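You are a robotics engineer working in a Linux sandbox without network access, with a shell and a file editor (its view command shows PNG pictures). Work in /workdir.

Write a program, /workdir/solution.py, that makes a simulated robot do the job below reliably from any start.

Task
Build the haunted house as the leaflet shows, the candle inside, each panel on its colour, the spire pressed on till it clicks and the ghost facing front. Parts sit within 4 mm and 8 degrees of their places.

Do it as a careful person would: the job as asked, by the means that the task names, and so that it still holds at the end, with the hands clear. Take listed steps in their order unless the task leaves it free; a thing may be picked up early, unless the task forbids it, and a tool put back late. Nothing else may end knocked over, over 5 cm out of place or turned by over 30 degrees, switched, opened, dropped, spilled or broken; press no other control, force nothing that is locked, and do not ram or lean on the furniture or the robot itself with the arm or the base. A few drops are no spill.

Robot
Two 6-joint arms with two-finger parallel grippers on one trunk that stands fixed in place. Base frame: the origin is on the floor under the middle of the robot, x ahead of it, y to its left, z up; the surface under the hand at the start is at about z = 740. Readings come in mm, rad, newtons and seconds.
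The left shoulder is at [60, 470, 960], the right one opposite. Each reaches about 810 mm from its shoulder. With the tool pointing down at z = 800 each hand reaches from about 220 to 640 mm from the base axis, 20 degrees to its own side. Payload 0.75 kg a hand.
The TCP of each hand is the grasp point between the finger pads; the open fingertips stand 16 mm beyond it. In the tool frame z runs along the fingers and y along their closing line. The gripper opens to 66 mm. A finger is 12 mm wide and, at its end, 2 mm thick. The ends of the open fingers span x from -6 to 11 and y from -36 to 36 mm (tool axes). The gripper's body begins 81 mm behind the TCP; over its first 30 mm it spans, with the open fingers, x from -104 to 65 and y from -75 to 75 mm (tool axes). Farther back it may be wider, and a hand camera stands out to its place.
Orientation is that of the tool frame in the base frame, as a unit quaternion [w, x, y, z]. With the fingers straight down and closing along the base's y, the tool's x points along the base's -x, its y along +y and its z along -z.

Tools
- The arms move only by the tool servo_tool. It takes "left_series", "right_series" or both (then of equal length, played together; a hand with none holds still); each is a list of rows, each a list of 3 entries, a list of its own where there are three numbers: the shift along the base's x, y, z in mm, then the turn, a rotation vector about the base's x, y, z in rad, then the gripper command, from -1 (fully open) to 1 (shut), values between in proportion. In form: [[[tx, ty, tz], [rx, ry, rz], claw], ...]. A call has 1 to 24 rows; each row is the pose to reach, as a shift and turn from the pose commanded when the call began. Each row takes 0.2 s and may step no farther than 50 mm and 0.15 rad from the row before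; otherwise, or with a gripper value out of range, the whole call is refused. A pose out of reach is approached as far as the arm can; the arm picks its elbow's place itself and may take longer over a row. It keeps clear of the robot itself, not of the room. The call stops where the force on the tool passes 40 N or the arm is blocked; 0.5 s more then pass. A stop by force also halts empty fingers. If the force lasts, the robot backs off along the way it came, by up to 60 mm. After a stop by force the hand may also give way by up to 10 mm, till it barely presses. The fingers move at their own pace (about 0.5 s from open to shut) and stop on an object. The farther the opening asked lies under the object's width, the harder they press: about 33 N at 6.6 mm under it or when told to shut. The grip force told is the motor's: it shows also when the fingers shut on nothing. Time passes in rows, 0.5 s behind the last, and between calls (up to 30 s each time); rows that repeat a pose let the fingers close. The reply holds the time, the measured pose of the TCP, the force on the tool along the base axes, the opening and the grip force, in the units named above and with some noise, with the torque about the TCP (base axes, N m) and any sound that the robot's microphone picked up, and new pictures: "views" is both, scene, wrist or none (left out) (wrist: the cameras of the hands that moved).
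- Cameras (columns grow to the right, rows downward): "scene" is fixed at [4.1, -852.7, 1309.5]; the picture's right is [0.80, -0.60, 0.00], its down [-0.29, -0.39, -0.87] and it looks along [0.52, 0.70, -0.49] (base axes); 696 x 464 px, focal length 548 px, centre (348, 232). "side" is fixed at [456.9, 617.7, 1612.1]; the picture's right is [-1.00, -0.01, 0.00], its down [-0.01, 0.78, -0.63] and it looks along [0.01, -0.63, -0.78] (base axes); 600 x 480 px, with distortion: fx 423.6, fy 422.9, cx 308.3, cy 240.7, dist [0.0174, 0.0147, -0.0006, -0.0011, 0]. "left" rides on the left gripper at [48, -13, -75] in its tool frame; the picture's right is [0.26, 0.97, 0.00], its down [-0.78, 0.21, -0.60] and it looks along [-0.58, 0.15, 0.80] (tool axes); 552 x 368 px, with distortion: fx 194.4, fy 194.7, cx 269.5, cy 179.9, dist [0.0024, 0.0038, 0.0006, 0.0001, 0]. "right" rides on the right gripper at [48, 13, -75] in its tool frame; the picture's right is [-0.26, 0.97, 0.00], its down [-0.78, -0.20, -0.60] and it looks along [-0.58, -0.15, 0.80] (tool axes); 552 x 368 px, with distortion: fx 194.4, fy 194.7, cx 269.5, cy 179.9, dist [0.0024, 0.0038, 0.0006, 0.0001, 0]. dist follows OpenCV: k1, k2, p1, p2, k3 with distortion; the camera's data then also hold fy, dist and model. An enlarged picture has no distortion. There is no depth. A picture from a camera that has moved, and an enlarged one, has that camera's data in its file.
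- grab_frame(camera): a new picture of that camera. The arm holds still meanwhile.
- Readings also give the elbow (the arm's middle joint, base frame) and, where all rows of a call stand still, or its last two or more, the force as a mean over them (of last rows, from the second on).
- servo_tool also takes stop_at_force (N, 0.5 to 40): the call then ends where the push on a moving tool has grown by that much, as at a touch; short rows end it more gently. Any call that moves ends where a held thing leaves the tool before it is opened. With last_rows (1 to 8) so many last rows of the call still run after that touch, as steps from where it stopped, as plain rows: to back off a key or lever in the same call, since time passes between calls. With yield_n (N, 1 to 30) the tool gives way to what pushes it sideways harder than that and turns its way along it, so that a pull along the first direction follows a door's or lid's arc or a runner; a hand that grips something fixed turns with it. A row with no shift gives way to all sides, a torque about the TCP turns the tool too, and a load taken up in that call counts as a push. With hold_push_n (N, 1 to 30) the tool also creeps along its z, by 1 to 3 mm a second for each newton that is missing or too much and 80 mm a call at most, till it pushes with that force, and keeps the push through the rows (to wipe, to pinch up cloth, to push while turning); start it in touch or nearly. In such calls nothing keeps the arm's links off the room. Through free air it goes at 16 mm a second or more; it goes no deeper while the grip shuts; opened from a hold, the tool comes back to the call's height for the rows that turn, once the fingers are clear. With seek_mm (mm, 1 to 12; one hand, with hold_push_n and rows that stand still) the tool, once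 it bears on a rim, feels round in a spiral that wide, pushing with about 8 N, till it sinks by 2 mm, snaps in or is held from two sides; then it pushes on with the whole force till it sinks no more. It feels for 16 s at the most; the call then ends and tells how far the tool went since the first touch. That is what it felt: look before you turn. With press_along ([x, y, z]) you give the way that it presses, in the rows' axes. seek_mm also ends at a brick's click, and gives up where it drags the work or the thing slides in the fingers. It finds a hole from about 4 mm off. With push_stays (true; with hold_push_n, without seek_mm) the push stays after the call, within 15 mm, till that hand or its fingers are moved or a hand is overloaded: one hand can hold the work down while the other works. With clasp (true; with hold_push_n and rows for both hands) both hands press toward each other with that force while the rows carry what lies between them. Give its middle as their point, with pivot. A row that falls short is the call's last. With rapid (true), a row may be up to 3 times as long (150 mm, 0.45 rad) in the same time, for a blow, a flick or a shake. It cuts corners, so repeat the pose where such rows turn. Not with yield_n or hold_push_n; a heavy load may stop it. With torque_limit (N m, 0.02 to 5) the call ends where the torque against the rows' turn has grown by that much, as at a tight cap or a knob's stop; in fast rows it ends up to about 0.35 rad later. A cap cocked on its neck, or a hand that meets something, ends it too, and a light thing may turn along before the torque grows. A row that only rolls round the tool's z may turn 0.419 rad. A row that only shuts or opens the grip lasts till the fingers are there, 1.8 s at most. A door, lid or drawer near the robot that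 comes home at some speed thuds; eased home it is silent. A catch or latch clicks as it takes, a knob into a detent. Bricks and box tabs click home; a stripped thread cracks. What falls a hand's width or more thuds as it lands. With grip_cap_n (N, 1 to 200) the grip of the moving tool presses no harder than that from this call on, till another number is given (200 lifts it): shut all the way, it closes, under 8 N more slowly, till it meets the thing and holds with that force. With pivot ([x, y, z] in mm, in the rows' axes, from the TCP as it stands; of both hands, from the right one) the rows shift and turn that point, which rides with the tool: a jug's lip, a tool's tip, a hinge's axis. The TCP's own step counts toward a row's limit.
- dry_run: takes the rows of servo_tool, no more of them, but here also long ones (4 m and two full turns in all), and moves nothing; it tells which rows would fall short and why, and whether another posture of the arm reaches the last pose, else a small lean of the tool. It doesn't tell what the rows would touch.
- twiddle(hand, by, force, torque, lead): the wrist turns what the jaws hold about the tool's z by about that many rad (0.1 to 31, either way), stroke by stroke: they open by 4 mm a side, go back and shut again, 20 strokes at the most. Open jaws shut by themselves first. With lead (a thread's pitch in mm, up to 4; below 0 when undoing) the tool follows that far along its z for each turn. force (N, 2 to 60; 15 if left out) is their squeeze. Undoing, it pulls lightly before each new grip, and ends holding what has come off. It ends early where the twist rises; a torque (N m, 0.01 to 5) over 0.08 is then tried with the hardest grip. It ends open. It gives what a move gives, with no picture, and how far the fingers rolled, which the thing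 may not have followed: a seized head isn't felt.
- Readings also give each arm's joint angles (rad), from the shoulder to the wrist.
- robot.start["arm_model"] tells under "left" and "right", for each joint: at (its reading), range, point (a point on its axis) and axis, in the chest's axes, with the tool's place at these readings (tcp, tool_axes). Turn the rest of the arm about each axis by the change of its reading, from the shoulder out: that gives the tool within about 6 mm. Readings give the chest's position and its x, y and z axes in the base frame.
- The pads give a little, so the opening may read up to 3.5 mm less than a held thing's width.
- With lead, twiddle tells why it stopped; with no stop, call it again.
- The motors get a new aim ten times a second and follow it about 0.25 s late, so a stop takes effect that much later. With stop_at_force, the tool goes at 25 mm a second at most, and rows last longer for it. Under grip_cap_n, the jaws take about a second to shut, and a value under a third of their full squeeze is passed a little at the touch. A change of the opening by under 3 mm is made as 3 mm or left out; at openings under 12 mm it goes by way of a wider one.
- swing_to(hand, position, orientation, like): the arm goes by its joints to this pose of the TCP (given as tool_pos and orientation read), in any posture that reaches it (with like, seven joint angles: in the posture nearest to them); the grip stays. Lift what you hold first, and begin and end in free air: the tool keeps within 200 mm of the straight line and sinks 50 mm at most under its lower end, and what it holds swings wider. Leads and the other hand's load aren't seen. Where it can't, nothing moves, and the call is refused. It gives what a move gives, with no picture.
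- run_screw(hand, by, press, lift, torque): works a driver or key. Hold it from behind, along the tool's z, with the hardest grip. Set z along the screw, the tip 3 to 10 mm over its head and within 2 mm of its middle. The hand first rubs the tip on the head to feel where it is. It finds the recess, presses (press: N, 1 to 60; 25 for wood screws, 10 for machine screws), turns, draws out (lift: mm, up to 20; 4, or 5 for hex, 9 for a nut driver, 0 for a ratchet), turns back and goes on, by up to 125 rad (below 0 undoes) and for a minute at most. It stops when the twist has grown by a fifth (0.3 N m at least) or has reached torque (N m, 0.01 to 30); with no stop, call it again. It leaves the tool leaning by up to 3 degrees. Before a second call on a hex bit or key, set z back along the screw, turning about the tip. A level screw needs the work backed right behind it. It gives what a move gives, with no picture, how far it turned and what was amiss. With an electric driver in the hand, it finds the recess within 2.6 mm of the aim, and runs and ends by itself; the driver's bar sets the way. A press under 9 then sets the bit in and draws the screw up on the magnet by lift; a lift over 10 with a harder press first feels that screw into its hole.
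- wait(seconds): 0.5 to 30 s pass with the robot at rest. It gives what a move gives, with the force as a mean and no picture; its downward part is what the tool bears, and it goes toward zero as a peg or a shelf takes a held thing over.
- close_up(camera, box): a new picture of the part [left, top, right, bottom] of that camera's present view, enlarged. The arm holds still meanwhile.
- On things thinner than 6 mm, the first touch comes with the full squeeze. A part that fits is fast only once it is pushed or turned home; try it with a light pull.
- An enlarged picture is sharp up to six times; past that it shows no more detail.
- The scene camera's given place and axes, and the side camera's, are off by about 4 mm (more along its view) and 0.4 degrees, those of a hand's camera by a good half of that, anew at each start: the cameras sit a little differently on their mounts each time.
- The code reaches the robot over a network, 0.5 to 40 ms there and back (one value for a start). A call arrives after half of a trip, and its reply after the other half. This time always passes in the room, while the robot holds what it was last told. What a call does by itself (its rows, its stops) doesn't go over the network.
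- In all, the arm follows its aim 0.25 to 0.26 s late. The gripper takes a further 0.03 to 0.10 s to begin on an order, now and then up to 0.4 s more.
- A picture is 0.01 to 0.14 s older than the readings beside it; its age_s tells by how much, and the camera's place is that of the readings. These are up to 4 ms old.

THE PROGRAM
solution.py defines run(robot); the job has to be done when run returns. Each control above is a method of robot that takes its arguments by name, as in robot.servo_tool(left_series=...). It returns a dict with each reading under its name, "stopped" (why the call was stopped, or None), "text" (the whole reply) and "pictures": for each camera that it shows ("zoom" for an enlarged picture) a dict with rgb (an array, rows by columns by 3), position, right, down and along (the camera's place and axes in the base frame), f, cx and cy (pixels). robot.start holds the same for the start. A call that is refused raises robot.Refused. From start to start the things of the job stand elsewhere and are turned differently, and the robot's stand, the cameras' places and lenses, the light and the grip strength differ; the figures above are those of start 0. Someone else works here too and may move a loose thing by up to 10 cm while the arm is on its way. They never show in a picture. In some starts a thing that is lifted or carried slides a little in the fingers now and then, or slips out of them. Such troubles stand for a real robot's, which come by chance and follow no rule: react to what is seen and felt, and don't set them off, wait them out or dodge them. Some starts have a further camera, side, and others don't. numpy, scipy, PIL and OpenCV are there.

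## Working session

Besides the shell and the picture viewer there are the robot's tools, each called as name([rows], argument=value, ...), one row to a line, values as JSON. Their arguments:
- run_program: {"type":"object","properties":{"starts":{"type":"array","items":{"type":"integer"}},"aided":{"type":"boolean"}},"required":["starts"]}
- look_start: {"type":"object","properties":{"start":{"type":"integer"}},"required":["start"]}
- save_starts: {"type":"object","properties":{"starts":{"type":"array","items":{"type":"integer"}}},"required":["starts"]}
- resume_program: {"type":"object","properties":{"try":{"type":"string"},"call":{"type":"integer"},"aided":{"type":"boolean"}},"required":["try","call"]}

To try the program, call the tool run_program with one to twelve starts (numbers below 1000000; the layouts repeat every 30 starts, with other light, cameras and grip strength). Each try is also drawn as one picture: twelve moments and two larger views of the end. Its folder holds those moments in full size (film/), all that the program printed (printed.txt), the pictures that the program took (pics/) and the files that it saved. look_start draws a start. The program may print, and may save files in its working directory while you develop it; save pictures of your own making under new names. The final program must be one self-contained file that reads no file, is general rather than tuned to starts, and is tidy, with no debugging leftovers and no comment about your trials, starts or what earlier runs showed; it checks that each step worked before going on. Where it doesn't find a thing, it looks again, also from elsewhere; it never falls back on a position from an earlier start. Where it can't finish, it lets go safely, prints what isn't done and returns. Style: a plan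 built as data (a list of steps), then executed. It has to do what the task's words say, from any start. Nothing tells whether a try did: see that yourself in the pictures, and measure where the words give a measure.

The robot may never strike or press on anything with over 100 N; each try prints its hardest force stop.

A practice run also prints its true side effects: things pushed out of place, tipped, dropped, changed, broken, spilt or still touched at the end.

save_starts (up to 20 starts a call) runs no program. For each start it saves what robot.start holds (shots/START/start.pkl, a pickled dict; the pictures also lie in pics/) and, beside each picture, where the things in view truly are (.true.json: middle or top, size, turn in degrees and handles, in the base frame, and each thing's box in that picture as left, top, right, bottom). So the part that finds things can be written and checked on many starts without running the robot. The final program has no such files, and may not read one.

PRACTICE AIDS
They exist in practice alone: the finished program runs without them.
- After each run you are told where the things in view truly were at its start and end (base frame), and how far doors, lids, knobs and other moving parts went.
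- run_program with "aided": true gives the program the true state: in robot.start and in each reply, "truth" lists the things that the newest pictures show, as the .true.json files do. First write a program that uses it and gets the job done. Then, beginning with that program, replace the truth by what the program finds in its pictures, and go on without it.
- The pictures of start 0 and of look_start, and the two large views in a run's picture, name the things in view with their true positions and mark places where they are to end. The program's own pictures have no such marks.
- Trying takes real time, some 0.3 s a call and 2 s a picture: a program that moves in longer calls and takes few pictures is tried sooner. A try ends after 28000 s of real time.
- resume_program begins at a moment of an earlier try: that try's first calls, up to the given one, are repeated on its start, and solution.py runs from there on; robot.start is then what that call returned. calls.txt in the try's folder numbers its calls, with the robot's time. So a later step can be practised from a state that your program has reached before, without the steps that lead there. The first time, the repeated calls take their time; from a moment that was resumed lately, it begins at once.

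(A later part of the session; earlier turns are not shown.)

```bash
cd /workdir; cat src/d_see.py src/e_scene.py
```

```text
# ---------------------------------------------------------------- seeing

def camera_pose(picture):
    u, _, v = np.linalg.svd(np.c_[picture['right'], picture['down'], picture['along']])
    return pose(picture['position'], u @ v)


def sample(image, pixels):
    shape = pixels.shape[:-1]
    flat = pixels.reshape(-1, 2).astype(np.float32)
    flat = np.pad(flat, ((0, -len(flat) % 1024), (0, 0))).reshape(-1, 1024, 2)
    values = cv2.remap(image, flat, None, cv2.INTER_LINEAR, borderMode=cv2.BORDER_REPLICATE)
    return values.reshape(flat.shape[0] * 1024, -1)[:int(np.prod(shape))].reshape(*shape, -1)


def thinned(chosen, most):
    """The numbers of the chosen ones; evenly spread where they are too many."""
    numbers = np.flatnonzero(chosen)
    return numbers[np.linspace(0, len(numbers) - 1, min(most, len(numbers))).astype(int)]


def cast(eye, rays, scenery):
    """For each ray the distance to what it meets first, that solid, its owner and its colour."""
    depth = np.where(rays[:, 2] < -0.05, (TABLE_Z - eye[2]) / np.minimum(rays[:, 2], -0.05), 1e4)
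    solids, owners = np.zeros(len(rays), np.int64), np.zeros(len(rays), np.int64)
    colours = np.tile(log_colour(TABLE), (len(rays), 1))
    for owner, T, model in scenery:
        origin, local = (eye - T[:3, 3]) @ T[:3, :3], rays @ T[:3, :3]
        for solid in model.solids if aimed_at(model, origin, local).any() else ():
            near = np.flatnonzero(aimed_at(solid, origin, local))
            if len(near):
                reach, normals = solid.hit(origin, local[near])
                first = reach < depth[near]
                at = near[first]
                depth[at], solids[at], owners[at] = reach[first], id(solid), id(owner)
                colours[at] = np.nan if solid.colour is None else solid.colour + shade(normals[first] @ T[2, :3])[:, None]
    return depth, solids, owners, colours


def aimed_at(body, origin, rays):
    """Which rays pass through the ball round a solid or a model."""
    to_middle = body.middle - origin
    tangent = to_middle @ to_middle - body.radius ** 2
    return rays @ to_middle > (np.sqrt(tangent) if tangent > 0 else -np.inf)


def shade(normal_z):
    return np.log(0.72 + 0.28 * normal_z)


class Picture:
    """An enlarged picture of a hand camera; it holds while that arm stays where it is."""

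    def __init__(self, arm, data):
        self.arm, self.rgb = arm, data['rgb']
        self.f, self.centre = data['f'], np.array([data['cx'], data['cy']]) - 0.5
        self.size = np.array(self.rgb.shape[1::-1])
        self.plain = self.rgb.astype(np.float32)
        self.log = np.log(cv2.GaussianBlur(self.plain, (0, 0), 0.6) + BLACK_LEVEL)
        arm.refine(camera_pose(data) @ inverse(arm.mount), 1e-4)

    @property
    def pose(self):
        return self.arm.pose @ self.arm.eye

    def pixels(self, seen):
        """Where points, given in the camera's frame, lie in the picture."""
        return self.centre + self.f * seen[..., :2] / np.maximum(seen[..., 2:], 1.0)

    def holds(self, pixels, margin=2):
        return ((pixels > margin) & (pixels < self.size - 1 - margin)).all(-1)

    def rays(self, pixels):
        return unit(np.c_[(pixels - self.centre) / self.f, np.ones(len(pixels))])

    def outline(self, parts, T, scenery, spacing=4.0, most=700):
        """Points on the edges that should show of these parts, which are posed in the frame T."""
        view = inverse(self.pose) @ T
        ends, ids = [], []
        for local, model in parts:
            eye = inverse(view @ local)[:3, 3]
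            for solid in model.solids:
                if solid.sharp:
                    facing = np.einsum('ijk,ik->ij', solid.normals, unit(eye - solid.ends[:, 0]))
                    rim = (facing[:, 0] > 0) != (facing[:, 1] > 0)
                    crease = (facing.min(1) > 0.05) & (np.abs(np.diff(solid.normals @ (T @ local)[2, :3])[:, 0]) > 0.8)
                    ends.append(apply(local, solid.ends[rim | crease]))
                    ids += [id(solid)] * len(ends[-1])
        ends, ids = np.concatenate(ends), np.array(ids)
        drawn = np.clip(self.pixels(apply(view, ends)), -self.size, 2 * self.size)
        lengths = np.linalg.norm(drawn[:, 1] - drawn[:, 0], axis=1)
        marks = np.arange(spacing / 2, lengths.sum(), spacing)
        which = np.searchsorted(lengths.cumsum(), marks)
        share = ((lengths.cumsum()[which] - marks) / lengths[which])[:, None]
        edges = Edges(ends[which, 0] * share + ends[which, 1] * (1 - share), unit(ends[which, 1] - ends[which, 0]), ids[which])
        pixels, _, seen = edges.drawn(self, view)
        edges = edges.only(thinned(self.holds(pixels, 4) & (seen[:, 2] > 15), 2 * most))
        if not len(edges):
            return edges
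        pixels, normals, seen = edges.drawn(self, view)
        probes = (pixels + np.array([-0.3, 0.3, -2.0, 2.0])[:, None, None] * normals).reshape(-1, 2)
        scenery = scenery + [(parts, T @ local, model) for local, model in parts]
        met = cast(self.pose[:3, 3], self.rays(probes) @ self.pose[:3, :3].T, scenery)
        depth, solids, owners, colours = (a.reshape(4, len(pixels), *a.shape[1:]) for a in met)
        reach = np.linalg.norm(seen, axis=1)
        in_view = (solids[:2] == edges.solids).any(0) & (depth[:2].min(0) > reach - 3 - reach / self.f * 6)
        in_view &= (depth[2:] > reach - 3 - reach / self.f * 25).all(0) | (owners[2:] == id(parts)).all(0)
        edges.steps = colours[3] - colours[2]
        with np.errstate(invalid='ignore'):
            steady = np.abs(edges.steps - (colours[1] - colours[0])).max(1) < 0.45
            plain = (np.linalg.norm(edges.steps, axis=1) > 0.12) | (edges.steps.std(1) > 0.02)
            return edges.only(thinned(in_view & steady & plain, most))

    def strength(self, edges, before, after):
        """How well the colour steps from before to after agree with those that the edges should show."""
        expected = edges.steps[:, None]
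        step = after - before
        light, expected_light = step.mean(-1), expected.mean(-1)
        tint = expected - expected_light[..., None]
        tint_size = np.linalg.norm(tint, axis=-1)
        by_tint = (step * tint).sum(-1) / np.maximum(tint_size, 0.08)
        sure = np.clip(np.abs(expected_light) / 0.35 - 0.6, 0, 1)
        by_light = sure * light * np.sign(expected_light) + (1 - sure) * 0.4 * np.abs(light)
        return (2 * by_tint + by_light) / (2 * tint_size + np.abs(expected_light) + 0.15)

    def responses(self, edges, view, reach, stride):
        """The edges' strength at steps along their normals."""
        pixels, normals, _ = edges.drawn(self, view)
        count = int(np.ceil(reach / stride))
        half = max(1, int(round(1.0 / stride)))
        steps = np.arange(-count - half, count + half + 1) * stride
        spots = pixels[:, None] + steps[None, :, None] * normals[:, None]
        along = normals[:, None, ::-1] * [1, -1]
        profile = sum(sample(self.log, spots + k * along) for k in (-1.3, 0, 1.3)) / 3
        response = self.strength(edges, profile[:, :-2 * half], profile[:, 2 * half:])
        return steps[half:-half], response * self.holds(spots[:, half:-half], 1)

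    def crossing(self, edges, view, near):
        """Where, close to these offsets along the normals, the colour is halfway between both sides."""
        pixels, normals, _ = edges.drawn(self, view)
        steps = np.arange(-4, 5) * 0.5
        spots = pixels[:, None] + (near[:, None] + steps)[..., None] * normals[:, None]
        along = normals[:, None, ::-1] * [1, -1]
        profile = sum(sample(self.plain, spots + k * along) for k in (-1.3, 0, 1.3)) / 3
        change = profile[:, -1] - profile[:, 0]
        slope = np.maximum((np.diff(profile, axis=1) * change[:, None]).sum(-1), 0) ** 2 + 1e-9
        return near + (slope * (steps[1:] - 0.25)).sum(1) / slope.sum(1)

    def fit(self, parts, T, cover, scenery):
        """Fits the parts as one body, from pose T with this covariance in that frame."""
        camera = inverse(self.pose)
        edges = self.outline(parts, T, scenery)
        if len(edges) < 12:
            return Fit(T)
        J = edges.gradient(self, camera @ T)
        doubt = np.sqrt(np.einsum('ij,jk,ik->i', J, cover, J))
        reach = float(np.clip(3 * np.percentile(doubt, 80), 4, 90))
        x, prior = self.vote(edges, camera @ T, cover, reach), np.linalg.inv(cover + 1e-10 * np.eye(6))
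        for turn, width in enumerate([min(max(reach / 4, 3), 10), min(max(reach / 8, 2.5), 5), 2.5, 2, 2]):
            if turn in (0, 3) and np.abs(J @ x).max() > 1.5:
                edges = self.outline(parts, T @ from_twist(x), scenery)
                if len(edges) < 12:
                    return Fit(T)
            view = camera @ T @ from_twist(x)
            J = edges.gradient(self, view)
            steps, response = self.responses(edges, view, width + 1, 0.5)
            peaks = (response[:, 1:-1] >= response[:, :-2]) & (response[:, 1:-1] > response[:, 2:])
            rating = np.minimum(response[:, 1:-1], 0.7) * peaks * np.exp(-0.5 * (steps[1:-1] / width) ** 2)
            best = rating.argmax(1)
            power = (response[:, 1:-1] * peaks)[np.arange(len(edges)), best]
            offsets, sure = self.crossing(edges, view, steps[best + 1]), np.clip(power / 0.15 - 0.6, 0, 1)
            step = np.zeros(6)
            for _ in range(4):
                miss = offsets - J @ step
                weights = sure / (1 + (miss / (0.45 * width)) ** 2) ** 2
                information = (J.T * weights) @ J / EDGE_NOISE ** 2
                step = np.linalg.solve(information + prior, (J.T * weights) @ offsets / EDGE_NOISE ** 2 - prior @ x)
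            x = to_twist(from_twist(x) @ from_twist(step))
        good = (sure > 0.4) & (np.abs(miss) < 1.3)
        measured = x + np.linalg.lstsq(information, prior @ x, rcond=1e-9)[0]
        share = np.average(good, weights=np.clip(np.linalg.norm(edges.steps, axis=1), 0.06, 0.3))
        return Fit(T @ from_twist(x), measured, information, share, int(good.sum()), float(x @ prior @ x), edges, good)

    def vote(self, edges, view, cover, reach):
        """The twist, among those that the covariance allows, that lays most edges on the picture's."""
        J = edges.gradient(self, view)
        few = thinned(np.ones(len(edges)), 220)
        stride = max(1.0, reach / 30)
        steps, response = self.responses(edges.only(few), view, reach * 1.3, stride)
        response = np.clip(response, -0.15, 0.45).astype(np.float32)
        values, vectors = np.linalg.eigh(cover)
        root = vectors * np.sqrt(np.maximum(values, 0))
        lever = J[few] @ root
        random = np.random.default_rng(1)
        guesses = np.zeros((1, 6))
        for blur, size in ((reach / 8, 1.2), (reach / 14, 0.45), (reach / 28, 0.2), (0, 0.07)):
            table = cv2.dilate(response, np.ones((1, 2 * int(blur / stride) + 1), np.uint8))
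            trials = np.r_[guesses, np.repeat(guesses, 2400 // len(guesses), 0) + size * random.normal(size=(2400, 6))]
            at = np.rint((trials @ lever.T - steps[0]) / stride).astype(int).clip(0, len(steps) - 1)
            scores = table[np.arange(len(few)), at].mean(1) - 0.002 * (trials ** 2).sum(1)
            guesses = trials[np.argsort(-scores)[:24]]
        return root @ guesses[0]


EDGE_NOISE = 1.5


@dataclass
class Edges:
    points: np.ndarray
    directions: np.ndarray
    solids: np.ndarray
    steps: np.ndarray = None    # the change of colour across each one

    def __len__(self):
        return len(self.points)

    def only(self, which):
        return Edges(*(None if a is None else a[which] for a in vars(self).values()))

    def drawn(self, picture, view):
        """Their pixels, their normals in the picture and their places in the camera's frame."""
        seen = apply(view, self.points)
        pixels = picture.pixels(seen)
        along = unit(picture.pixels(seen + 0.1 * self.directions @ view[:3, :3].T) - pixels)
        return pixels, along[:, ::-1] * [-1, 1], seen

    def gradient(self, picture, view):
        """How a twist of the thing moves each edge along its normal, in pixels."""
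        _, normals, seen = self.drawn(picture, view)
        g = picture.f / seen[:, 2:] * np.c_[normals, -(normals * seen[:, :2]).sum(1) / seen[:, 2]] @ view[:3, :3]
        return np.c_[g, np.cross(self.points, g)]


@dataclass
class Fit:
    pose: np.ndarray
    twist: np.ndarray = None
    information: np.ndarray = None
    share: float = 0.0
    count: int = 0
    surprise: float = 0.0
    edges: Edges = None
    good: np.ndarray = None

    @property
    def sound(self):
        return self.share >= 0.55 and self.count >= 20


# ---------------------------------------------------------------- the scene

class Space:
    """Obstacles: some posed models, a floor, the robot's trunk and the leaflet leaning back behind the things."""

    def __init__(self, posed, floor=TABLE_Z, back=np.inf):
        self.points = np.concatenate([np.zeros((0, 3))] + [apply(T, model.cloud) for T, model in posed]).T
        self.broad = [(inverse(T), solid) for T, model in posed for solid in model.solids if solid.radius > 60]
        self.floor, self.back = floor, back

    def leeway(self, poses, model):
        """How far a model in these poses keeps from the floor, the trunk and the leaflet."""
        x, z = (poses[..., k, :3] @ model.corners.T + poses[..., k, 3:] for k in (0, 2))
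        return np.minimum(np.minimum(z - self.floor, self.back - x + 0.52 * (z - TABLE_Z)),
                          np.inf if model is FOREARM else x - TRUNK_X).min(-1)

    def clearance(self, body, enough=15.0):
        """How far these posed models keep from the obstacles; at most enough."""
        least = enough
        for T, model in body:
            corners = apply(T, model.corners)
            low, high = corners.min(0), corners.max(0)
            least = min(least, self.leeway(T, model))
            near = ((self.points > low[:, None] - least) & (self.points < high[:, None] + least)).all(0)
            if near.any():
                near = T[:3, :3].T @ (self.points[:, near] - T[:3, 3:])
                for solid in model.solids:
                    close = (np.abs(near - solid.middle[:, None]) < solid.half[:, None] + least).all(0)
                    if close.any():
                        least = min(least, solid.distance(near[:, close].T).min())
                for view, solid in self.broad:
                    least = min(least, solid.distance(apply(view, corners)).min())
            if least < 0:
                break
        return least


TRUNK_X = 110.0
TABLE_X, TABLE_Y = (185, 740), (-680, 680)
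FIT_NOISE = spread(0.15, 0.15, 0.06, 0.06)
IN_RACK = spread(0.7, 0.4, 1.5, 2)


class Scene:
    """The arms and the things, and looking at them."""

    def __init__(self, robot):
        self.robot, self.belief = robot, Belief()
        self.arms = [Arm(robot, self.belief, side) for side in ('left', 'right')]
        self.things = {name: Thing(self.belief, name, model) for name, model in kit().items()}
        self.floor, self.front, self.back = TABLE_Z + 145, TABLE_X[0], np.inf
        for rack, parts in RACKED.items():
            for name, place in parts.items():
                self.things[name].put(self.things[rack], pose(place), IN_RACK)

    def other(self, arm):
        return self.arms[arm is self.arms[0]]

    def present(self, but=()):
        return [thing for thing in self.things.values() if thing.found and thing not in but]

    def family(self, thing):
        """The thing and all that rides on it."""
        children = [child for child in self.things.values() if child.placed and child.holder is thing]
        return [thing] + [member for child in children for member in self.family(child)]

    def parts(self, thing):
        """The models of a thing's family, posed in its frame."""
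        frame = inverse(thing.pose)
        return [(frame @ member.pose, member.model) for member in self.family(thing)]

    def space(self, but=(), more=()):
        """The obstacles that stand still."""
        standing = [(thing.pose, thing.model) for thing in self.present(but) if thing.holder not in self.arms]
        return Space(standing + list(more), self.floor, self.back)

    def scenery(self, viewer, but=()):
        other = self.other(viewer)
        return ([(thing, thing.pose, thing.model) for thing in self.present(but)] + [(other, *limb) for limb in other.body(other.q)]
                + [(viewer, viewer.pose, fingers_model(round(viewer.opening)))])

    def picture(self, arm, points=None):
        """A picture of this hand's camera, enlarged on these points up to some three pixels a millimetre."""
        lens = arm.lens
        size = np.array(lens['rgb'].shape[1::-1])
        low, high = np.zeros(2), size
        if points is not None:
            seen = apply(inverse(arm.pose @ arm.eye), points)
            pixels = np.clip([lens['cx'], lens['cy']] + lens['f'] * seen[:, :2] / np.maximum(seen[:, 2:], 5), 0, size)
            least = max(1 / 6, lens['f'] / max(seen[:, 2].mean(), 5) / 3)
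            extent = size * min(max(((np.ptp(pixels, axis=0) + 16) / size).max(), least), 1)
            low = np.clip((pixels.min(0) + pixels.max(0) - extent) / 2, 0, size - extent)
            high = low + extent
        box = [int(round(v)) for v in (*low, *high)]
        return Picture(arm, self.robot.close_up(camera=arm.side, box=box)['pictures']['zoom'])

    def relation(self, picture, thing):
        """How the filter's errors move the thing against the camera, in its own frame."""
        return adjoint(inverse(thing.pose)) @ (thing.jacobian() - picture.arm.jacobian(of_camera=True))

    def fit(self, picture, thing):
        """Fits a thing with all that rides on it, within what is believed."""
        H = self.relation(picture, thing)
        cover = H @ self.belief.cover @ H.T + np.diag(4 * FIT_NOISE ** 2)
        return picture.fit(self.parts(thing), thing.pose, cover, self.scenery(picture.arm, self.family(thing)))

    def take(self, picture, thing, fit):
        """Takes a fit into the filter. A model's size is a little off, which tells most along the view."""
        points = fit.edges.points[fit.good]
        middle, size = points.mean(0), max(4 * points.std(0).max(), 10)
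        ray = middle - (inverse(thing.pose) @ picture.pose)[:3, 3]
        noise = np.diag(FIT_NOISE ** 2 + np.r_[0, 0, 0, [(0.4 / size) ** 2] * 3])
        noise[:3, :3] += np.outer(ray, ray) * (0.3 / size) ** 2
        shift = adjoint(pose(middle))
        self.belief.correct(self.relation(picture, thing), fit.twist, fit.information, shift @ noise @ shift.T)

    def measure(self, picture, thing):
        """Fits a thing in a picture and, if it fits where it is believed to be, takes the result in."""
        fit = self.fit(picture, thing)
        if fit.sound and fit.surprise < 30:
            self.take(picture, thing, fit)
            return True
        return False
```

```bash
cd /workdir; cat src/f_move.py src/g_find.py
```

```text
# ---------------------------------------------------------------- getting about

LEVERS = np.array([560.0, 560.0, 460.0, 330.0, 330.0, 330.0])


def joint_line(start, goal, step):
    count = int(norm((goal - start) * LEVERS) / step) + 1
    return list(np.linspace(start, goal, count + 1)[1:])


@functools.lru_cache(None)
def views():
    """Ways to look at a point: each line of sight, and the tool's axes for a dozen ways to hold the camera on it."""
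    angles = np.array(list(itertools.product(range(0, 360, 15), (10, 22, 35, 48, 62, 76)))) * DEG
    sights = np.array([tool_axes(heading, np.pi / 2 - slope) for heading, slope in angles])
    holds = np.array([rot_z(roll) @ rot_y(pitch) @ rot_x(aside)
                      for roll in (-0.7, 0, 0.7) for pitch, aside in ((0.08, 0), (0.26, 0), (0.17, -0.45), (0.17, 0.45))])
    return sights[:, :, 2], sights[:, None] @ holds


class Mover:
    """Takes the arms through free air, and finds places to look from."""

    def __init__(self, scene):
        self.scene = scene
        self.random = np.random.default_rng(2)

    def laden(self, arm, q):
        """The arm's posed models, with what it holds."""
        body = arm.body(q)
        return body + [(body[0][0] @ arm.held.local, arm.held.model)] if arm.held else body

    def space_for(self, arm, more=()):
        other = self.scene.other(arm)
        return self.scene.space(more=self.laden(other, other.q) + list(more))

    def way(self, arm, goal, margin=22.0):
        """Readings that lead to the goal without touching anything, or None."""
        space, ends = self.space_for(arm), (arm.q, goal)
        room = [space.clearance(self.laden(arm, q), margin) for q in ends]
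        if room[1] < 1:
            return None

        @functools.lru_cache(None)
        def free(a, b):
            for q in joint_line(np.array(a), np.array(b), 20)[::-1]:
                needed = min([margin] + [r - 1 + 0.2 * max(norm((q - end) * LEVERS) - 20, 0) for r, end in zip(room, ends)])
                if space.clearance(self.laden(arm, q), needed) < needed:
                    return False
            return True

        def lifted(q, height):
            return q + np.array([0, -1, 0.35, 0, 0.4 * np.cos(q[3]), 0]) * height

        routes = [[lifted(arm.q, a), lifted(goal, b)] for a, b in itertools.product((0, 0.12, 0.25, 0.45), repeat=2)]
        for scatter in np.linspace(0.08, 0.35, 60):
            routes.append([lifted(q, self.random.uniform(0, 2 * scatter)) + scatter * self.random.normal(size=6) for q in ends])
        routes = [[arm.q, *(arm.chain.within(q) for q in route), goal] for route in routes]
        for route in sorted(routes, key=lambda route: np.linalg.norm(np.diff(route, axis=0) * LEVERS, axis=1).sum()):
            legs = [(a, b) for a, b in zip(route, route[1:]) if norm(b - a) > 1e-4]
            if all(free(tuple(a), tuple(b)) for a, b in legs):
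                return [q for a, b in legs for q in joint_line(a, b, 42)]
        return None

    def travel(self, arm, goal, alone=False):
        """Goes to these readings; the other arm makes way if it has to and may."""
        for _ in range(3):
            path = self.way(arm, goal)
            if path is None and not alone:
                self.park(self.scene.other(arm))
                path = self.way(arm, goal)
            if path is None:
                raise Trouble(f'the {arm.side} arm finds no free way')
            if not path or arm.follow(path):
                if not arm.in_step:
                    arm.get_in_step()
                return
        raise Trouble(f'the {arm.side} arm was stopped on its way')

    def park(self, arm):
        home = pose((330, arm.flank * 430, 1080), tool_axes(0, 0.15))
        self.travel(arm, arm.posture(home), alone=True)

    def make_way(self, arm, postures):
        """Parks the other arm if it is near this arm's coming postures."""
        other = self.scene.other(arm)
        space = Space(self.laden(other, other.q))
        if any(space.clearance(arm.body(q), 60) < 60 for q in postures):
            self.park(other)

    def vantage(self, arm, points, distance, slope=40, across=None, unlike=(), obstacles=(), through=()):
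        """Readings from which the hand's camera sees these points well, or None.

        It prefers to look down by the slope (degrees), square to the direction across, from postures unlike the given
        ones. It keeps clear of further obstacles, and the things named in through do not count as hiding the points.
        """
        sights, axes = views()
        reaches = distance * np.array([0.7, 1.0, 1.35, 1.8])
        eyes = points.mean(0) - sights[:, None] * reaches[:, None]
        poses = np.tile(np.eye(4), (*eyes.shape[:2], axes.shape[1], 1, 1))
        poses[..., :3, :3] = axes[:, None]
        poses[..., :3, 3] = eyes[:, :, None] - (axes @ arm.eye[:3, 3])[:, None]
        q = arm.chain.angles(poses)
        cost = 0.6 * arm.strain(poses) + 1.5 * np.abs(np.log(reaches / distance))[:, None]
        cost += ((np.arcsin(-sights[:, 2]) / DEG - slope) / 30)[:, None, None] ** 2
        cost += np.linalg.norm((q - arm.q) * LEVERS, axis=-1) / 2500
        if across is not None:
            cost += 2 * (sights @ unit(across))[:, None, None] ** 2
        for posture in unlike:
            cost += 3 * np.exp(-((q - posture) ** 2 @ [6, 6, 3, 1, 1.5, 1]))
        space = self.space_for(arm, obstacles)
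        open_ = np.isfinite(cost)
        cost[open_] += np.where(space.leeway(poses[open_], hand_model(round(arm.opening))) > 35, 0, np.inf)
        cameras = poses[open_] @ arm.eye
        seen = (points - cameras[:, None, :3, 3]) @ cameras[:, :3, :3]
        u, v = (seen[..., :2] / np.maximum(seen[..., 2:], 1)).transpose(2, 0, 1)
        cost[open_] += 4 * ((np.abs(u) > 1.3) | (v < -0.85) | (v > -0.2)).mean(1)
        scenery = [entry for entry in self.scene.scenery(arm, through) if entry[0] is not arm]
        scenery += [(None, T, model) for T, model in obstacles]
        traced = set()
        for _ in range(400):
            best = np.unravel_index(cost.argmin(), cost.shape)
            if not np.isfinite(cost[best]):
                return None
            if best[:2] in traced:
                posture = arm.posture(poses[best])
                if space.clearance(self.laden(arm, posture), 35) >= 35:
                    return posture
                cost[best] = np.inf
            else:
                traced.add(best[:2])
                rays = points - eyes[best[:2]]
                cost[best[:2]] += 6 * (cast(eyes[best[:2]], unit(rays), scenery)[0] < np.linalg.norm(rays, axis=1) - 4).mean()
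        return None

    def watch(self, arm, points, distance, **wishes):
        """Goes to a vantage; False if there is none to be reached."""
        posture = self.vantage(arm, points, distance, **wishes)
        if posture is None or self.way(arm, posture) is None:
            return False
        self.travel(arm, posture, alone=True)
        return True


# ---------------------------------------------------------------- finding

def light_and_tint(colours):
    light = colours.mean(-1)
    return light, colours - light[..., None]


class Template:
    """How some parts, taken as one body, look from all round: spots on them with their colours, and a halo."""

    INNER, HALO = 90, 36
    WAYS = np.array([tool_axes(2.39996 * k, np.arccos(1 - (k + 0.5) / 60)) for k in range(120)])

    def __init__(self, parts):
        self.parts, self.model = parts, parts[0][1]
        corners = np.concatenate([apply(T, model.corners) for T, model in parts])
        self.middle = (corners.min(0) + corners.max(0)) / 2
        self.radius = np.linalg.norm(corners - self.middle, axis=1).max()
        solids = [solid for _, model in parts for solid in model.solids]
        self.colours, numbers = np.unique([solid.colour for solid in solids], axis=0, return_inverse=True)
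        self.numbers = dict(zip(map(id, solids), numbers.ravel()))

    @functools.lru_cache(None)
    def seen_along(self, way):
        axes, random = self.WAYS[way], np.random.default_rng(0)
        rim = 6 + 0.1 * self.radius
        ticks, pitch = np.linspace(-1, 1, 48, retstep=True)
        plane = np.stack(np.meshgrid(ticks, ticks), -1).reshape(-1, 2) @ axes[:, :2].T * (self.radius + 1.5 * rim)
        eye, aloft = -500 * axes[:, 2], pose(5000 * UP - self.middle)
        rays = unit(plane - eye)
        depth, solids, _, _ = cast(eye + 5000 * UP, rays, [(None, aloft @ T, model) for T, model in self.parts])
        hits = np.flatnonzero(solids)
        numbers = np.array([self.numbers[solid] for solid in solids[hits]])
        chosen = np.resize(np.argsort(random.exponential(size=len(hits)) * np.sqrt(np.bincount(numbers)[numbers])), self.INNER)
        away = cv2.distanceTransform((solids == 0).reshape(48, 48).astype(np.uint8), cv2.DIST_L2, 3).ravel()
        halo = np.argsort(np.abs(away * pitch * (self.radius + 1.5 * rim) - rim) + 3 * random.random(len(away)))[:self.HALO]
        return self.middle + np.r_[eye + (rays * depth[:, None])[hits[chosen]], plane[halo]], numbers[chosen]

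    def spots(self, views):
        """For each view of the body its spots, then its halo, and the numbers of the spots' colours."""
        sights = np.einsum('ni,nij->nj', views[:, :3, :3] @ self.middle + views[:, :3, 3], views[:, :3, :3])
        ways, which = np.unique((sights @ self.WAYS[:, :, 2].T).argmax(1), return_inverse=True)
        return [np.array(column)[which] for column in zip(*map(self.seen_along, ways))]


class Palette:
    """A picture's colours, balanced on the table, for searching things in it."""

    def __init__(self, picture, camera, scenery):
        self.picture, self.camera, self.maps = picture, camera, {}
        width, height = picture.size
        grid = np.stack(np.meshgrid(np.arange(1.5, width + 2, 4), np.arange(1.5, height + 2, 4)), -1)
        rays = picture.rays(grid.reshape(-1, 2)) @ camera[:3, :3].T
        depth, solids, _, _ = cast(camera[:3, 3], rays, scenery)
        spots = camera[:3, 3] + rays * depth[:, None]
        self.depth = cv2.erode(np.where(solids, depth, 1e4).reshape(grid.shape[:2]), np.ones((2, 2)))
        colours = cv2.GaussianBlur(picture.log, (0, 0), 0.8) - log_colour(TABLE).astype(np.float32)
        bare = (solids == 0) & (spots[:, 0] > 260) & (spots[:, 0] < 640) & (np.abs(spots[:, 1]) < 560)
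        light, tint = light_and_tint(sample(cv2.blur(colours, (3, 3)), grid).reshape(-1, 3)[thinned(bare, 900)])
        if len(light) > 100:
            likely = (light > np.percentile(light, 85) - 0.35) * np.exp(-(tint ** 2).sum(1) / 0.15 ** 2)
            kin = (np.linalg.norm(tint[:, None] - tint, axis=-1) < 0.02) * likely
            table = kin[kin.sum(1).argmax()] > 0
            picture.arm.balance = np.median(light[table]) + np.median(tint[table], axis=0)
        light, self.tint = light_and_tint(colours - picture.arm.balance.astype(np.float32))
        off_tint = (self.tint ** 2).sum(-1)
        table = np.exp(-0.5 * (off_tint / 0.025 ** 2 + (light / 0.3) ** 2))
        self.light = light - cv2.GaussianBlur(light * table, (0, 0), 22) / (cv2.GaussianBlur(table, (0, 0), 22) + 0.005)
        self.no_table = 1 - np.exp(-0.5 * (off_tint / 0.04 ** 2 + (self.light / np.where(self.light > 0, 0.11, 0.4)) ** 2))

    def likeness(self, colour):
        """For each pixel, from 0 to 1, how well it shows this colour."""
        if tuple(colour) not in self.maps:
            light, tint = light_and_tint(colour - log_colour(TABLE))
            off_tint = ((self.tint - tint) ** 2).sum(-1) / (0.045 + 0.25 * norm(tint)) ** 2
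            off_light = ((self.light - light) / np.where(self.light > light, 0.3, 0.55)) ** 2
            self.maps[tuple(colour)] = (np.exp(-0.5 * (off_tint + off_light)) * self.no_table).astype(np.float32)
        return self.maps[tuple(colour)]

    def lookup(self, seen):
        """The rows and columns of points in the camera's frame, and how far behind them the known things lie."""
        pixels = np.rint(self.picture.pixels(seen.astype(np.float32)))
        inside = self.picture.holds(pixels, 0)
        columns, rows = np.moveaxis((pixels * inside[..., None]).astype(int), -1, 0)
        return rows, columns, inside * self.depth[rows // 4, columns // 4] - np.linalg.norm(seen, axis=-1)

    def scores(self, template, poses):
        """How well the template's colours show at each pose, and end at its outline."""
        views = inverse(self.camera) @ poses
        points, numbers = template.spots(views)
        rows, columns, behind = self.lookup(points @ views[:, :3, :3].transpose(0, 2, 1) + views[:, None, :3, 3])
        maps, n = np.array([self.likeness(colour) for colour in template.colours]), template.INNER
        inner = ((behind[:, :n] > -8) * (maps[numbers, rows[:, :n], columns[:, :n]] - 0.15)).mean(1)
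        halo = behind[:, n:] > 3000
        outer = ((halo * np.maximum(maps.max(0), 0.6 * self.no_table)[rows[:, n:], columns[:, n:]]).sum(1) + 1) / (halo.sum(1) + 2)
        return inner - outer * min(1.0, 45 / template.radius)

    def sightings(self, template, level=TABLE_Z, near=None, most=3):
        """The likeliest poses of a thing that rests at this level, anywhere or near a point, with their scores."""
        model = template.model
        step, random = max(5.0, model.radius / 9), np.random.default_rng(3)
        places = np.stack(np.meshgrid(np.arange(*TABLE_X, step), np.arange(*TABLE_Y, step), [level]), -1).reshape(-1, 3)
        if near is not None:
            places = places[np.linalg.norm(places[:, :2] - near[:2], axis=1) < 170]
        likeness = cv2.GaussianBlur(np.max([self.likeness(colour) for colour in template.colours], axis=0), (0, 0), 3)
        trials = []
        for lean, rest in zip(model.leans, model.rests):
            rows, columns, behind = self.lookup(apply(inverse(self.camera), places + apply(rest, model.middle)))
            chosen = places[thinned((behind > -8) * likeness[rows, columns] > 0.12, 1500)]
            turns = 1 if lean else model.turns
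            for yaw in np.arange(0, 360 / turns, 18) if turns else [0]:
                trials.append(flat_poses(chosen, np.full(len(chosen), yaw * DEG)) @ rest)
        trials = np.concatenate(trials)
        if not len(trials):
            return []
        scores = np.concatenate([self.scores(template, trials[k:k + 2000]) for k in range(0, len(trials), 2000)])
        found = []
        while len(found) < 2 * most and scores.max() > -0.15:
            T = trials[scores.argmax()]
            apart = np.linalg.norm(trials[:, :3, 3] - T[:3, 3], axis=1) / model.radius
            scores[apart + np.linalg.norm(trials[:, :3, :3] - T[:3, :3], axis=(1, 2)) / 2 < 0.9] = -1
            for size in (0.7, 0.4, 0.2, 0.1):
                noise = random.normal(size=(80, 3)) * size * (np.arange(80) > 0)[:, None]
                middle = apply(T, model.middle)
                nearby = flat_poses(middle + noise * [step, step, 0], noise[:, 2] * 15 * DEG) @ pose(-middle) @ T
                rated = self.scores(template, nearby)
                T = nearby[rated.argmax()]
            found.append((rated.max(), T))
        return sorted(found, key=lambda entry: -entry[0])[:most]


def patch(middle, length, width):
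    return np.array([(middle[0] + i * length, middle[1] + j * width, BOARD_Z) for i in (-1, 0, 1) for j in (-1, 0, 1)])


def landmarks(thing, T=None):
    """Some points of a thing, for judging how well it shows."""
    model = thing.model
    points = model.cloud[thinned(model.cloud[:, 2] >= min(0, model.high[2]) - 0.5, 24)]
    return apply(thing.pose if T is None else T, points)


class Finder:
    """Calibrates the arms on the base, and finds things and finds them again."""

    OVERVIEWS = [(400, 370), (560, 360), (380, 130), (580, 140), (470, 520), (320, 400)]

    def __init__(self, scene, mover):
        self.scene, self.mover = scene, mover
        self.overviews, self.postures = [], {arm: [] for arm in scene.arms}

    def survey(self):
        scene = self.scene
        for arm in scene.arms:
            arm.get_in_step()
        for arm in scene.arms:
            self.mover.park(scene.other(arm))
            self.calibrate(arm)
            for x, y in self.OVERVIEWS[:3]:
                self.overview(arm, (x, y * arm.flank))
        for thing in scene.things.values():
            if not thing.found and thing.holder is None:
                self.search(thing)
        corners = np.concatenate([apply(thing.pose, thing.model.corners) for thing in scene.present()])
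        scene.floor, scene.front, scene.back = TABLE_Z, corners[:, 0].min(), corners[:, 0].max() + 10
        self.overviews = []

    def calibrate(self, arm):
        """Looks at the base from six unlike postures, which tells how the joints truly stand."""
        base, seen = self.scene.things['base'], 0
        for distance, slope in [(480, 60), (330, 45), (330, 65), (380, 35), (300, 50), (330, 50)] * 2:
            points = landmarks(base) if base.found else patch((460, 0), 150, 150)
            if seen < 6 and self.look_from_elsewhere(arm, points, distance, slope=slope, through=[base]):
                picture = self.scene.picture(arm, points + 0.3 * (points - points.mean(0)) if seen else None)
                seen += base.found and self.scene.measure(picture, base) or self.identify(picture, base)
        if seen < 4:
            raise Trouble(f'the {arm.side} camera does not find the base')

    def look_from_elsewhere(self, arm, points, distance, **wishes):
        there = self.mover.watch(arm, points, distance, unlike=self.postures[arm][-8:], **wishes)
        self.postures[arm].append(arm.q)
        return there

    def overview(self, arm, middle):
        if self.look_from_elsewhere(arm, patch(middle, 150, 220), 470, slope=60, through=self.scene.present()):
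            picture = self.scene.picture(arm, patch(middle, 190, 270))
            hands = [entry for entry in self.scene.scenery(arm) if entry[0] in self.scene.arms]
            self.overviews.append((picture, picture.pose, hands))

    def viewer(self, point):
        """The empty hand that is best placed to look at a point."""
        return max(self.scene.arms, key=lambda arm: arm.flank * point[1] - 1000 * bool(arm.held))

    def sightings(self, palette, thing, near=None, most=3):
        """Where a thing may be by its colours: its scores, holders and poses."""
        scene, family = self.scene, self.scene.family(thing)
        template, space = Template(scene.parts(thing)), Space([(t.pose, t.model) for t in scene.present(family)], 0)
        found = [(score, None, T) for score, T in palette.sightings(template, near=near, most=most + 2)
                 if space.clearance([(T, thing.model)], 0) > -7]
        rack = scene.things['post rack']
        if thing.name == 'ghost' and rack.found:
            T = rack.pose @ pose(SPARE_HOLE)
            found.append((palette.scores(template, T[None])[0] + 0.4, rack, T))
        return sorted((entry for entry in found if entry[0] > -0.05), key=lambda entry: -entry[0])[:most]

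    def identify(self, picture, thing, near=None):
        """Finds a thing in a picture by its colours and then by its outline; True if it is there."""
        scene = self.scene
        palette = Palette(picture, picture.pose, scene.scenery(picture.arm, scene.family(thing)))
        before, fits = (thing.holder, thing.local, thing.placed), []
        for score, holder, T in self.sightings(palette, thing, near):
            local = T if holder is None else inverse(holder.pose) @ T
            thing.put(holder, local, spread(6, 0.5, 1, 7))
            fit = scene.fit(picture, thing)
            if fit.sound and fit.share > 0.6 and fit.surprise < 30:
                fits.append((fit.share + 0.5 * score, holder, local, fit))
        if not fits:
            thing.put(*before[:2], spread(2, 0.5, 1, 2))
            thing.placed = before[2]
            return False
        _, holder, local, fit = max(fits, key=lambda entry: entry[0])
        thing.put(holder, local, IN_RACK * 2 if holder else spread(60, 0.3, 0.2 + 2 * (local[2, 2] < 0.99), 30))
        scene.take(picture, thing, fit)
        self.measure(picture, thing)
        return True

    def search(self, thing, near=None):
        """Follows up the likeliest sightings in the overviews with a close look, and takes more of them when they run out."""
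        scene, tried, hints, read = self.scene, [], [], 0
        thing.placed = False
        flanks = (1, -1) if near is None or near[1] > 0 else (-1, 1)
        places = [(x, y * flank) for x, y in self.OVERVIEWS[3:] + self.OVERVIEWS[:3] for flank in flanks]
        places = places if near is None else [near] * 3 + sorted(places, key=lambda place: norm(near[:2] - place))[:6]
        while True:
            for picture, camera, hands in self.overviews[read:]:
                known = [(other, other.pose, other.model) for other in scene.present()]
                hints += self.sightings(Palette(picture, camera, hands + known), thing)
            read = len(self.overviews)
            hints = [hint for hint in hints if sum(norm(hint[2][:3, 3] - spot) < 45 for spot in tried) < 1 + (hint[0] > 0.3)]
            if hints and len(tried) < 4 + read:
                T = max(hints, key=lambda hint: hint[0])[2]
                tried.append(T[:3, 3])
                arm, points = self.viewer(T[:3, 3]), landmarks(thing, T)
                if self.look_from_elsewhere(arm, points, 200 + thing.model.radius, slope=45):
                    around = apply(T, thing.model.middle) + np.r_[np.eye(3), -np.eye(3)] * (thing.model.radius + 40)
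                    if self.identify(scene.picture(arm, around), thing, T[:3, 3]):
                        return True
            elif places:
                place = places.pop(0)
                self.overview(self.viewer(place), place)
            else:
                return False

    def measure(self, picture, thing):
        """Measures a thing, and looks for the ghost's face while that is not known."""
        if not self.scene.measure(picture, thing):
            return False
        if thing.name == 'ghost' and not thing.model.turns:
            self.find_face(picture, thing)
        return True

    def find_face(self, picture, ghost):
        """Tries the ghost's turns for one at which dark eyes and mouth show with white above and below."""
        yaws = np.arange(0, 360, 3) * DEG
        poses = ghost.pose @ flat_poses(np.zeros((len(yaws), 3)), yaws)
        spots = np.array([[apply(T, FACE + height * UP) for height in (0, -5, 5)] for T in poses])
        rays = spots - picture.pose[:3, 3]
        depth = cast(picture.pose[:3, 3], unit(rays).reshape(-1, 3), self.scene.scenery(picture.arm, [ghost]))[0]
        pixels = picture.pixels(apply(inverse(picture.pose), spots))
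        shown = ((depth.reshape(rays.shape[:-1]) > np.linalg.norm(rays, axis=-1)) & picture.holds(pixels)).all(1)
        shown &= np.einsum('nij,kj,nki->nk', poses[:, :3, :3], unit(FACE * [1, 1, 0]), unit(rays[:, 0])) < -0.35
        light = sample(cv2.GaussianBlur(picture.log, (0, 0), 1.2), pixels).mean(-1)
        dark = np.clip(light[:, 1:].min(1) - light[:, 0], 0, 1.5)
        best = (shown * (dark - 0.35)).sum(1).argmax()
        if (dark[best][shown[best]] > 0.45).sum() >= max(2, shown[best].sum()):
            ghost.model = ghost_model(True)
            ghost.put(ghost.holder, ghost.local @ flat_pose(0, 0, 0, yaws[best]), spread(1, 0.5, 1, 1))
            self.scene.belief.loosen(ghost.span, np.diag(spread(0, 0, 0, 4) ** 2))
            self.scene.measure(picture, ghost)
```

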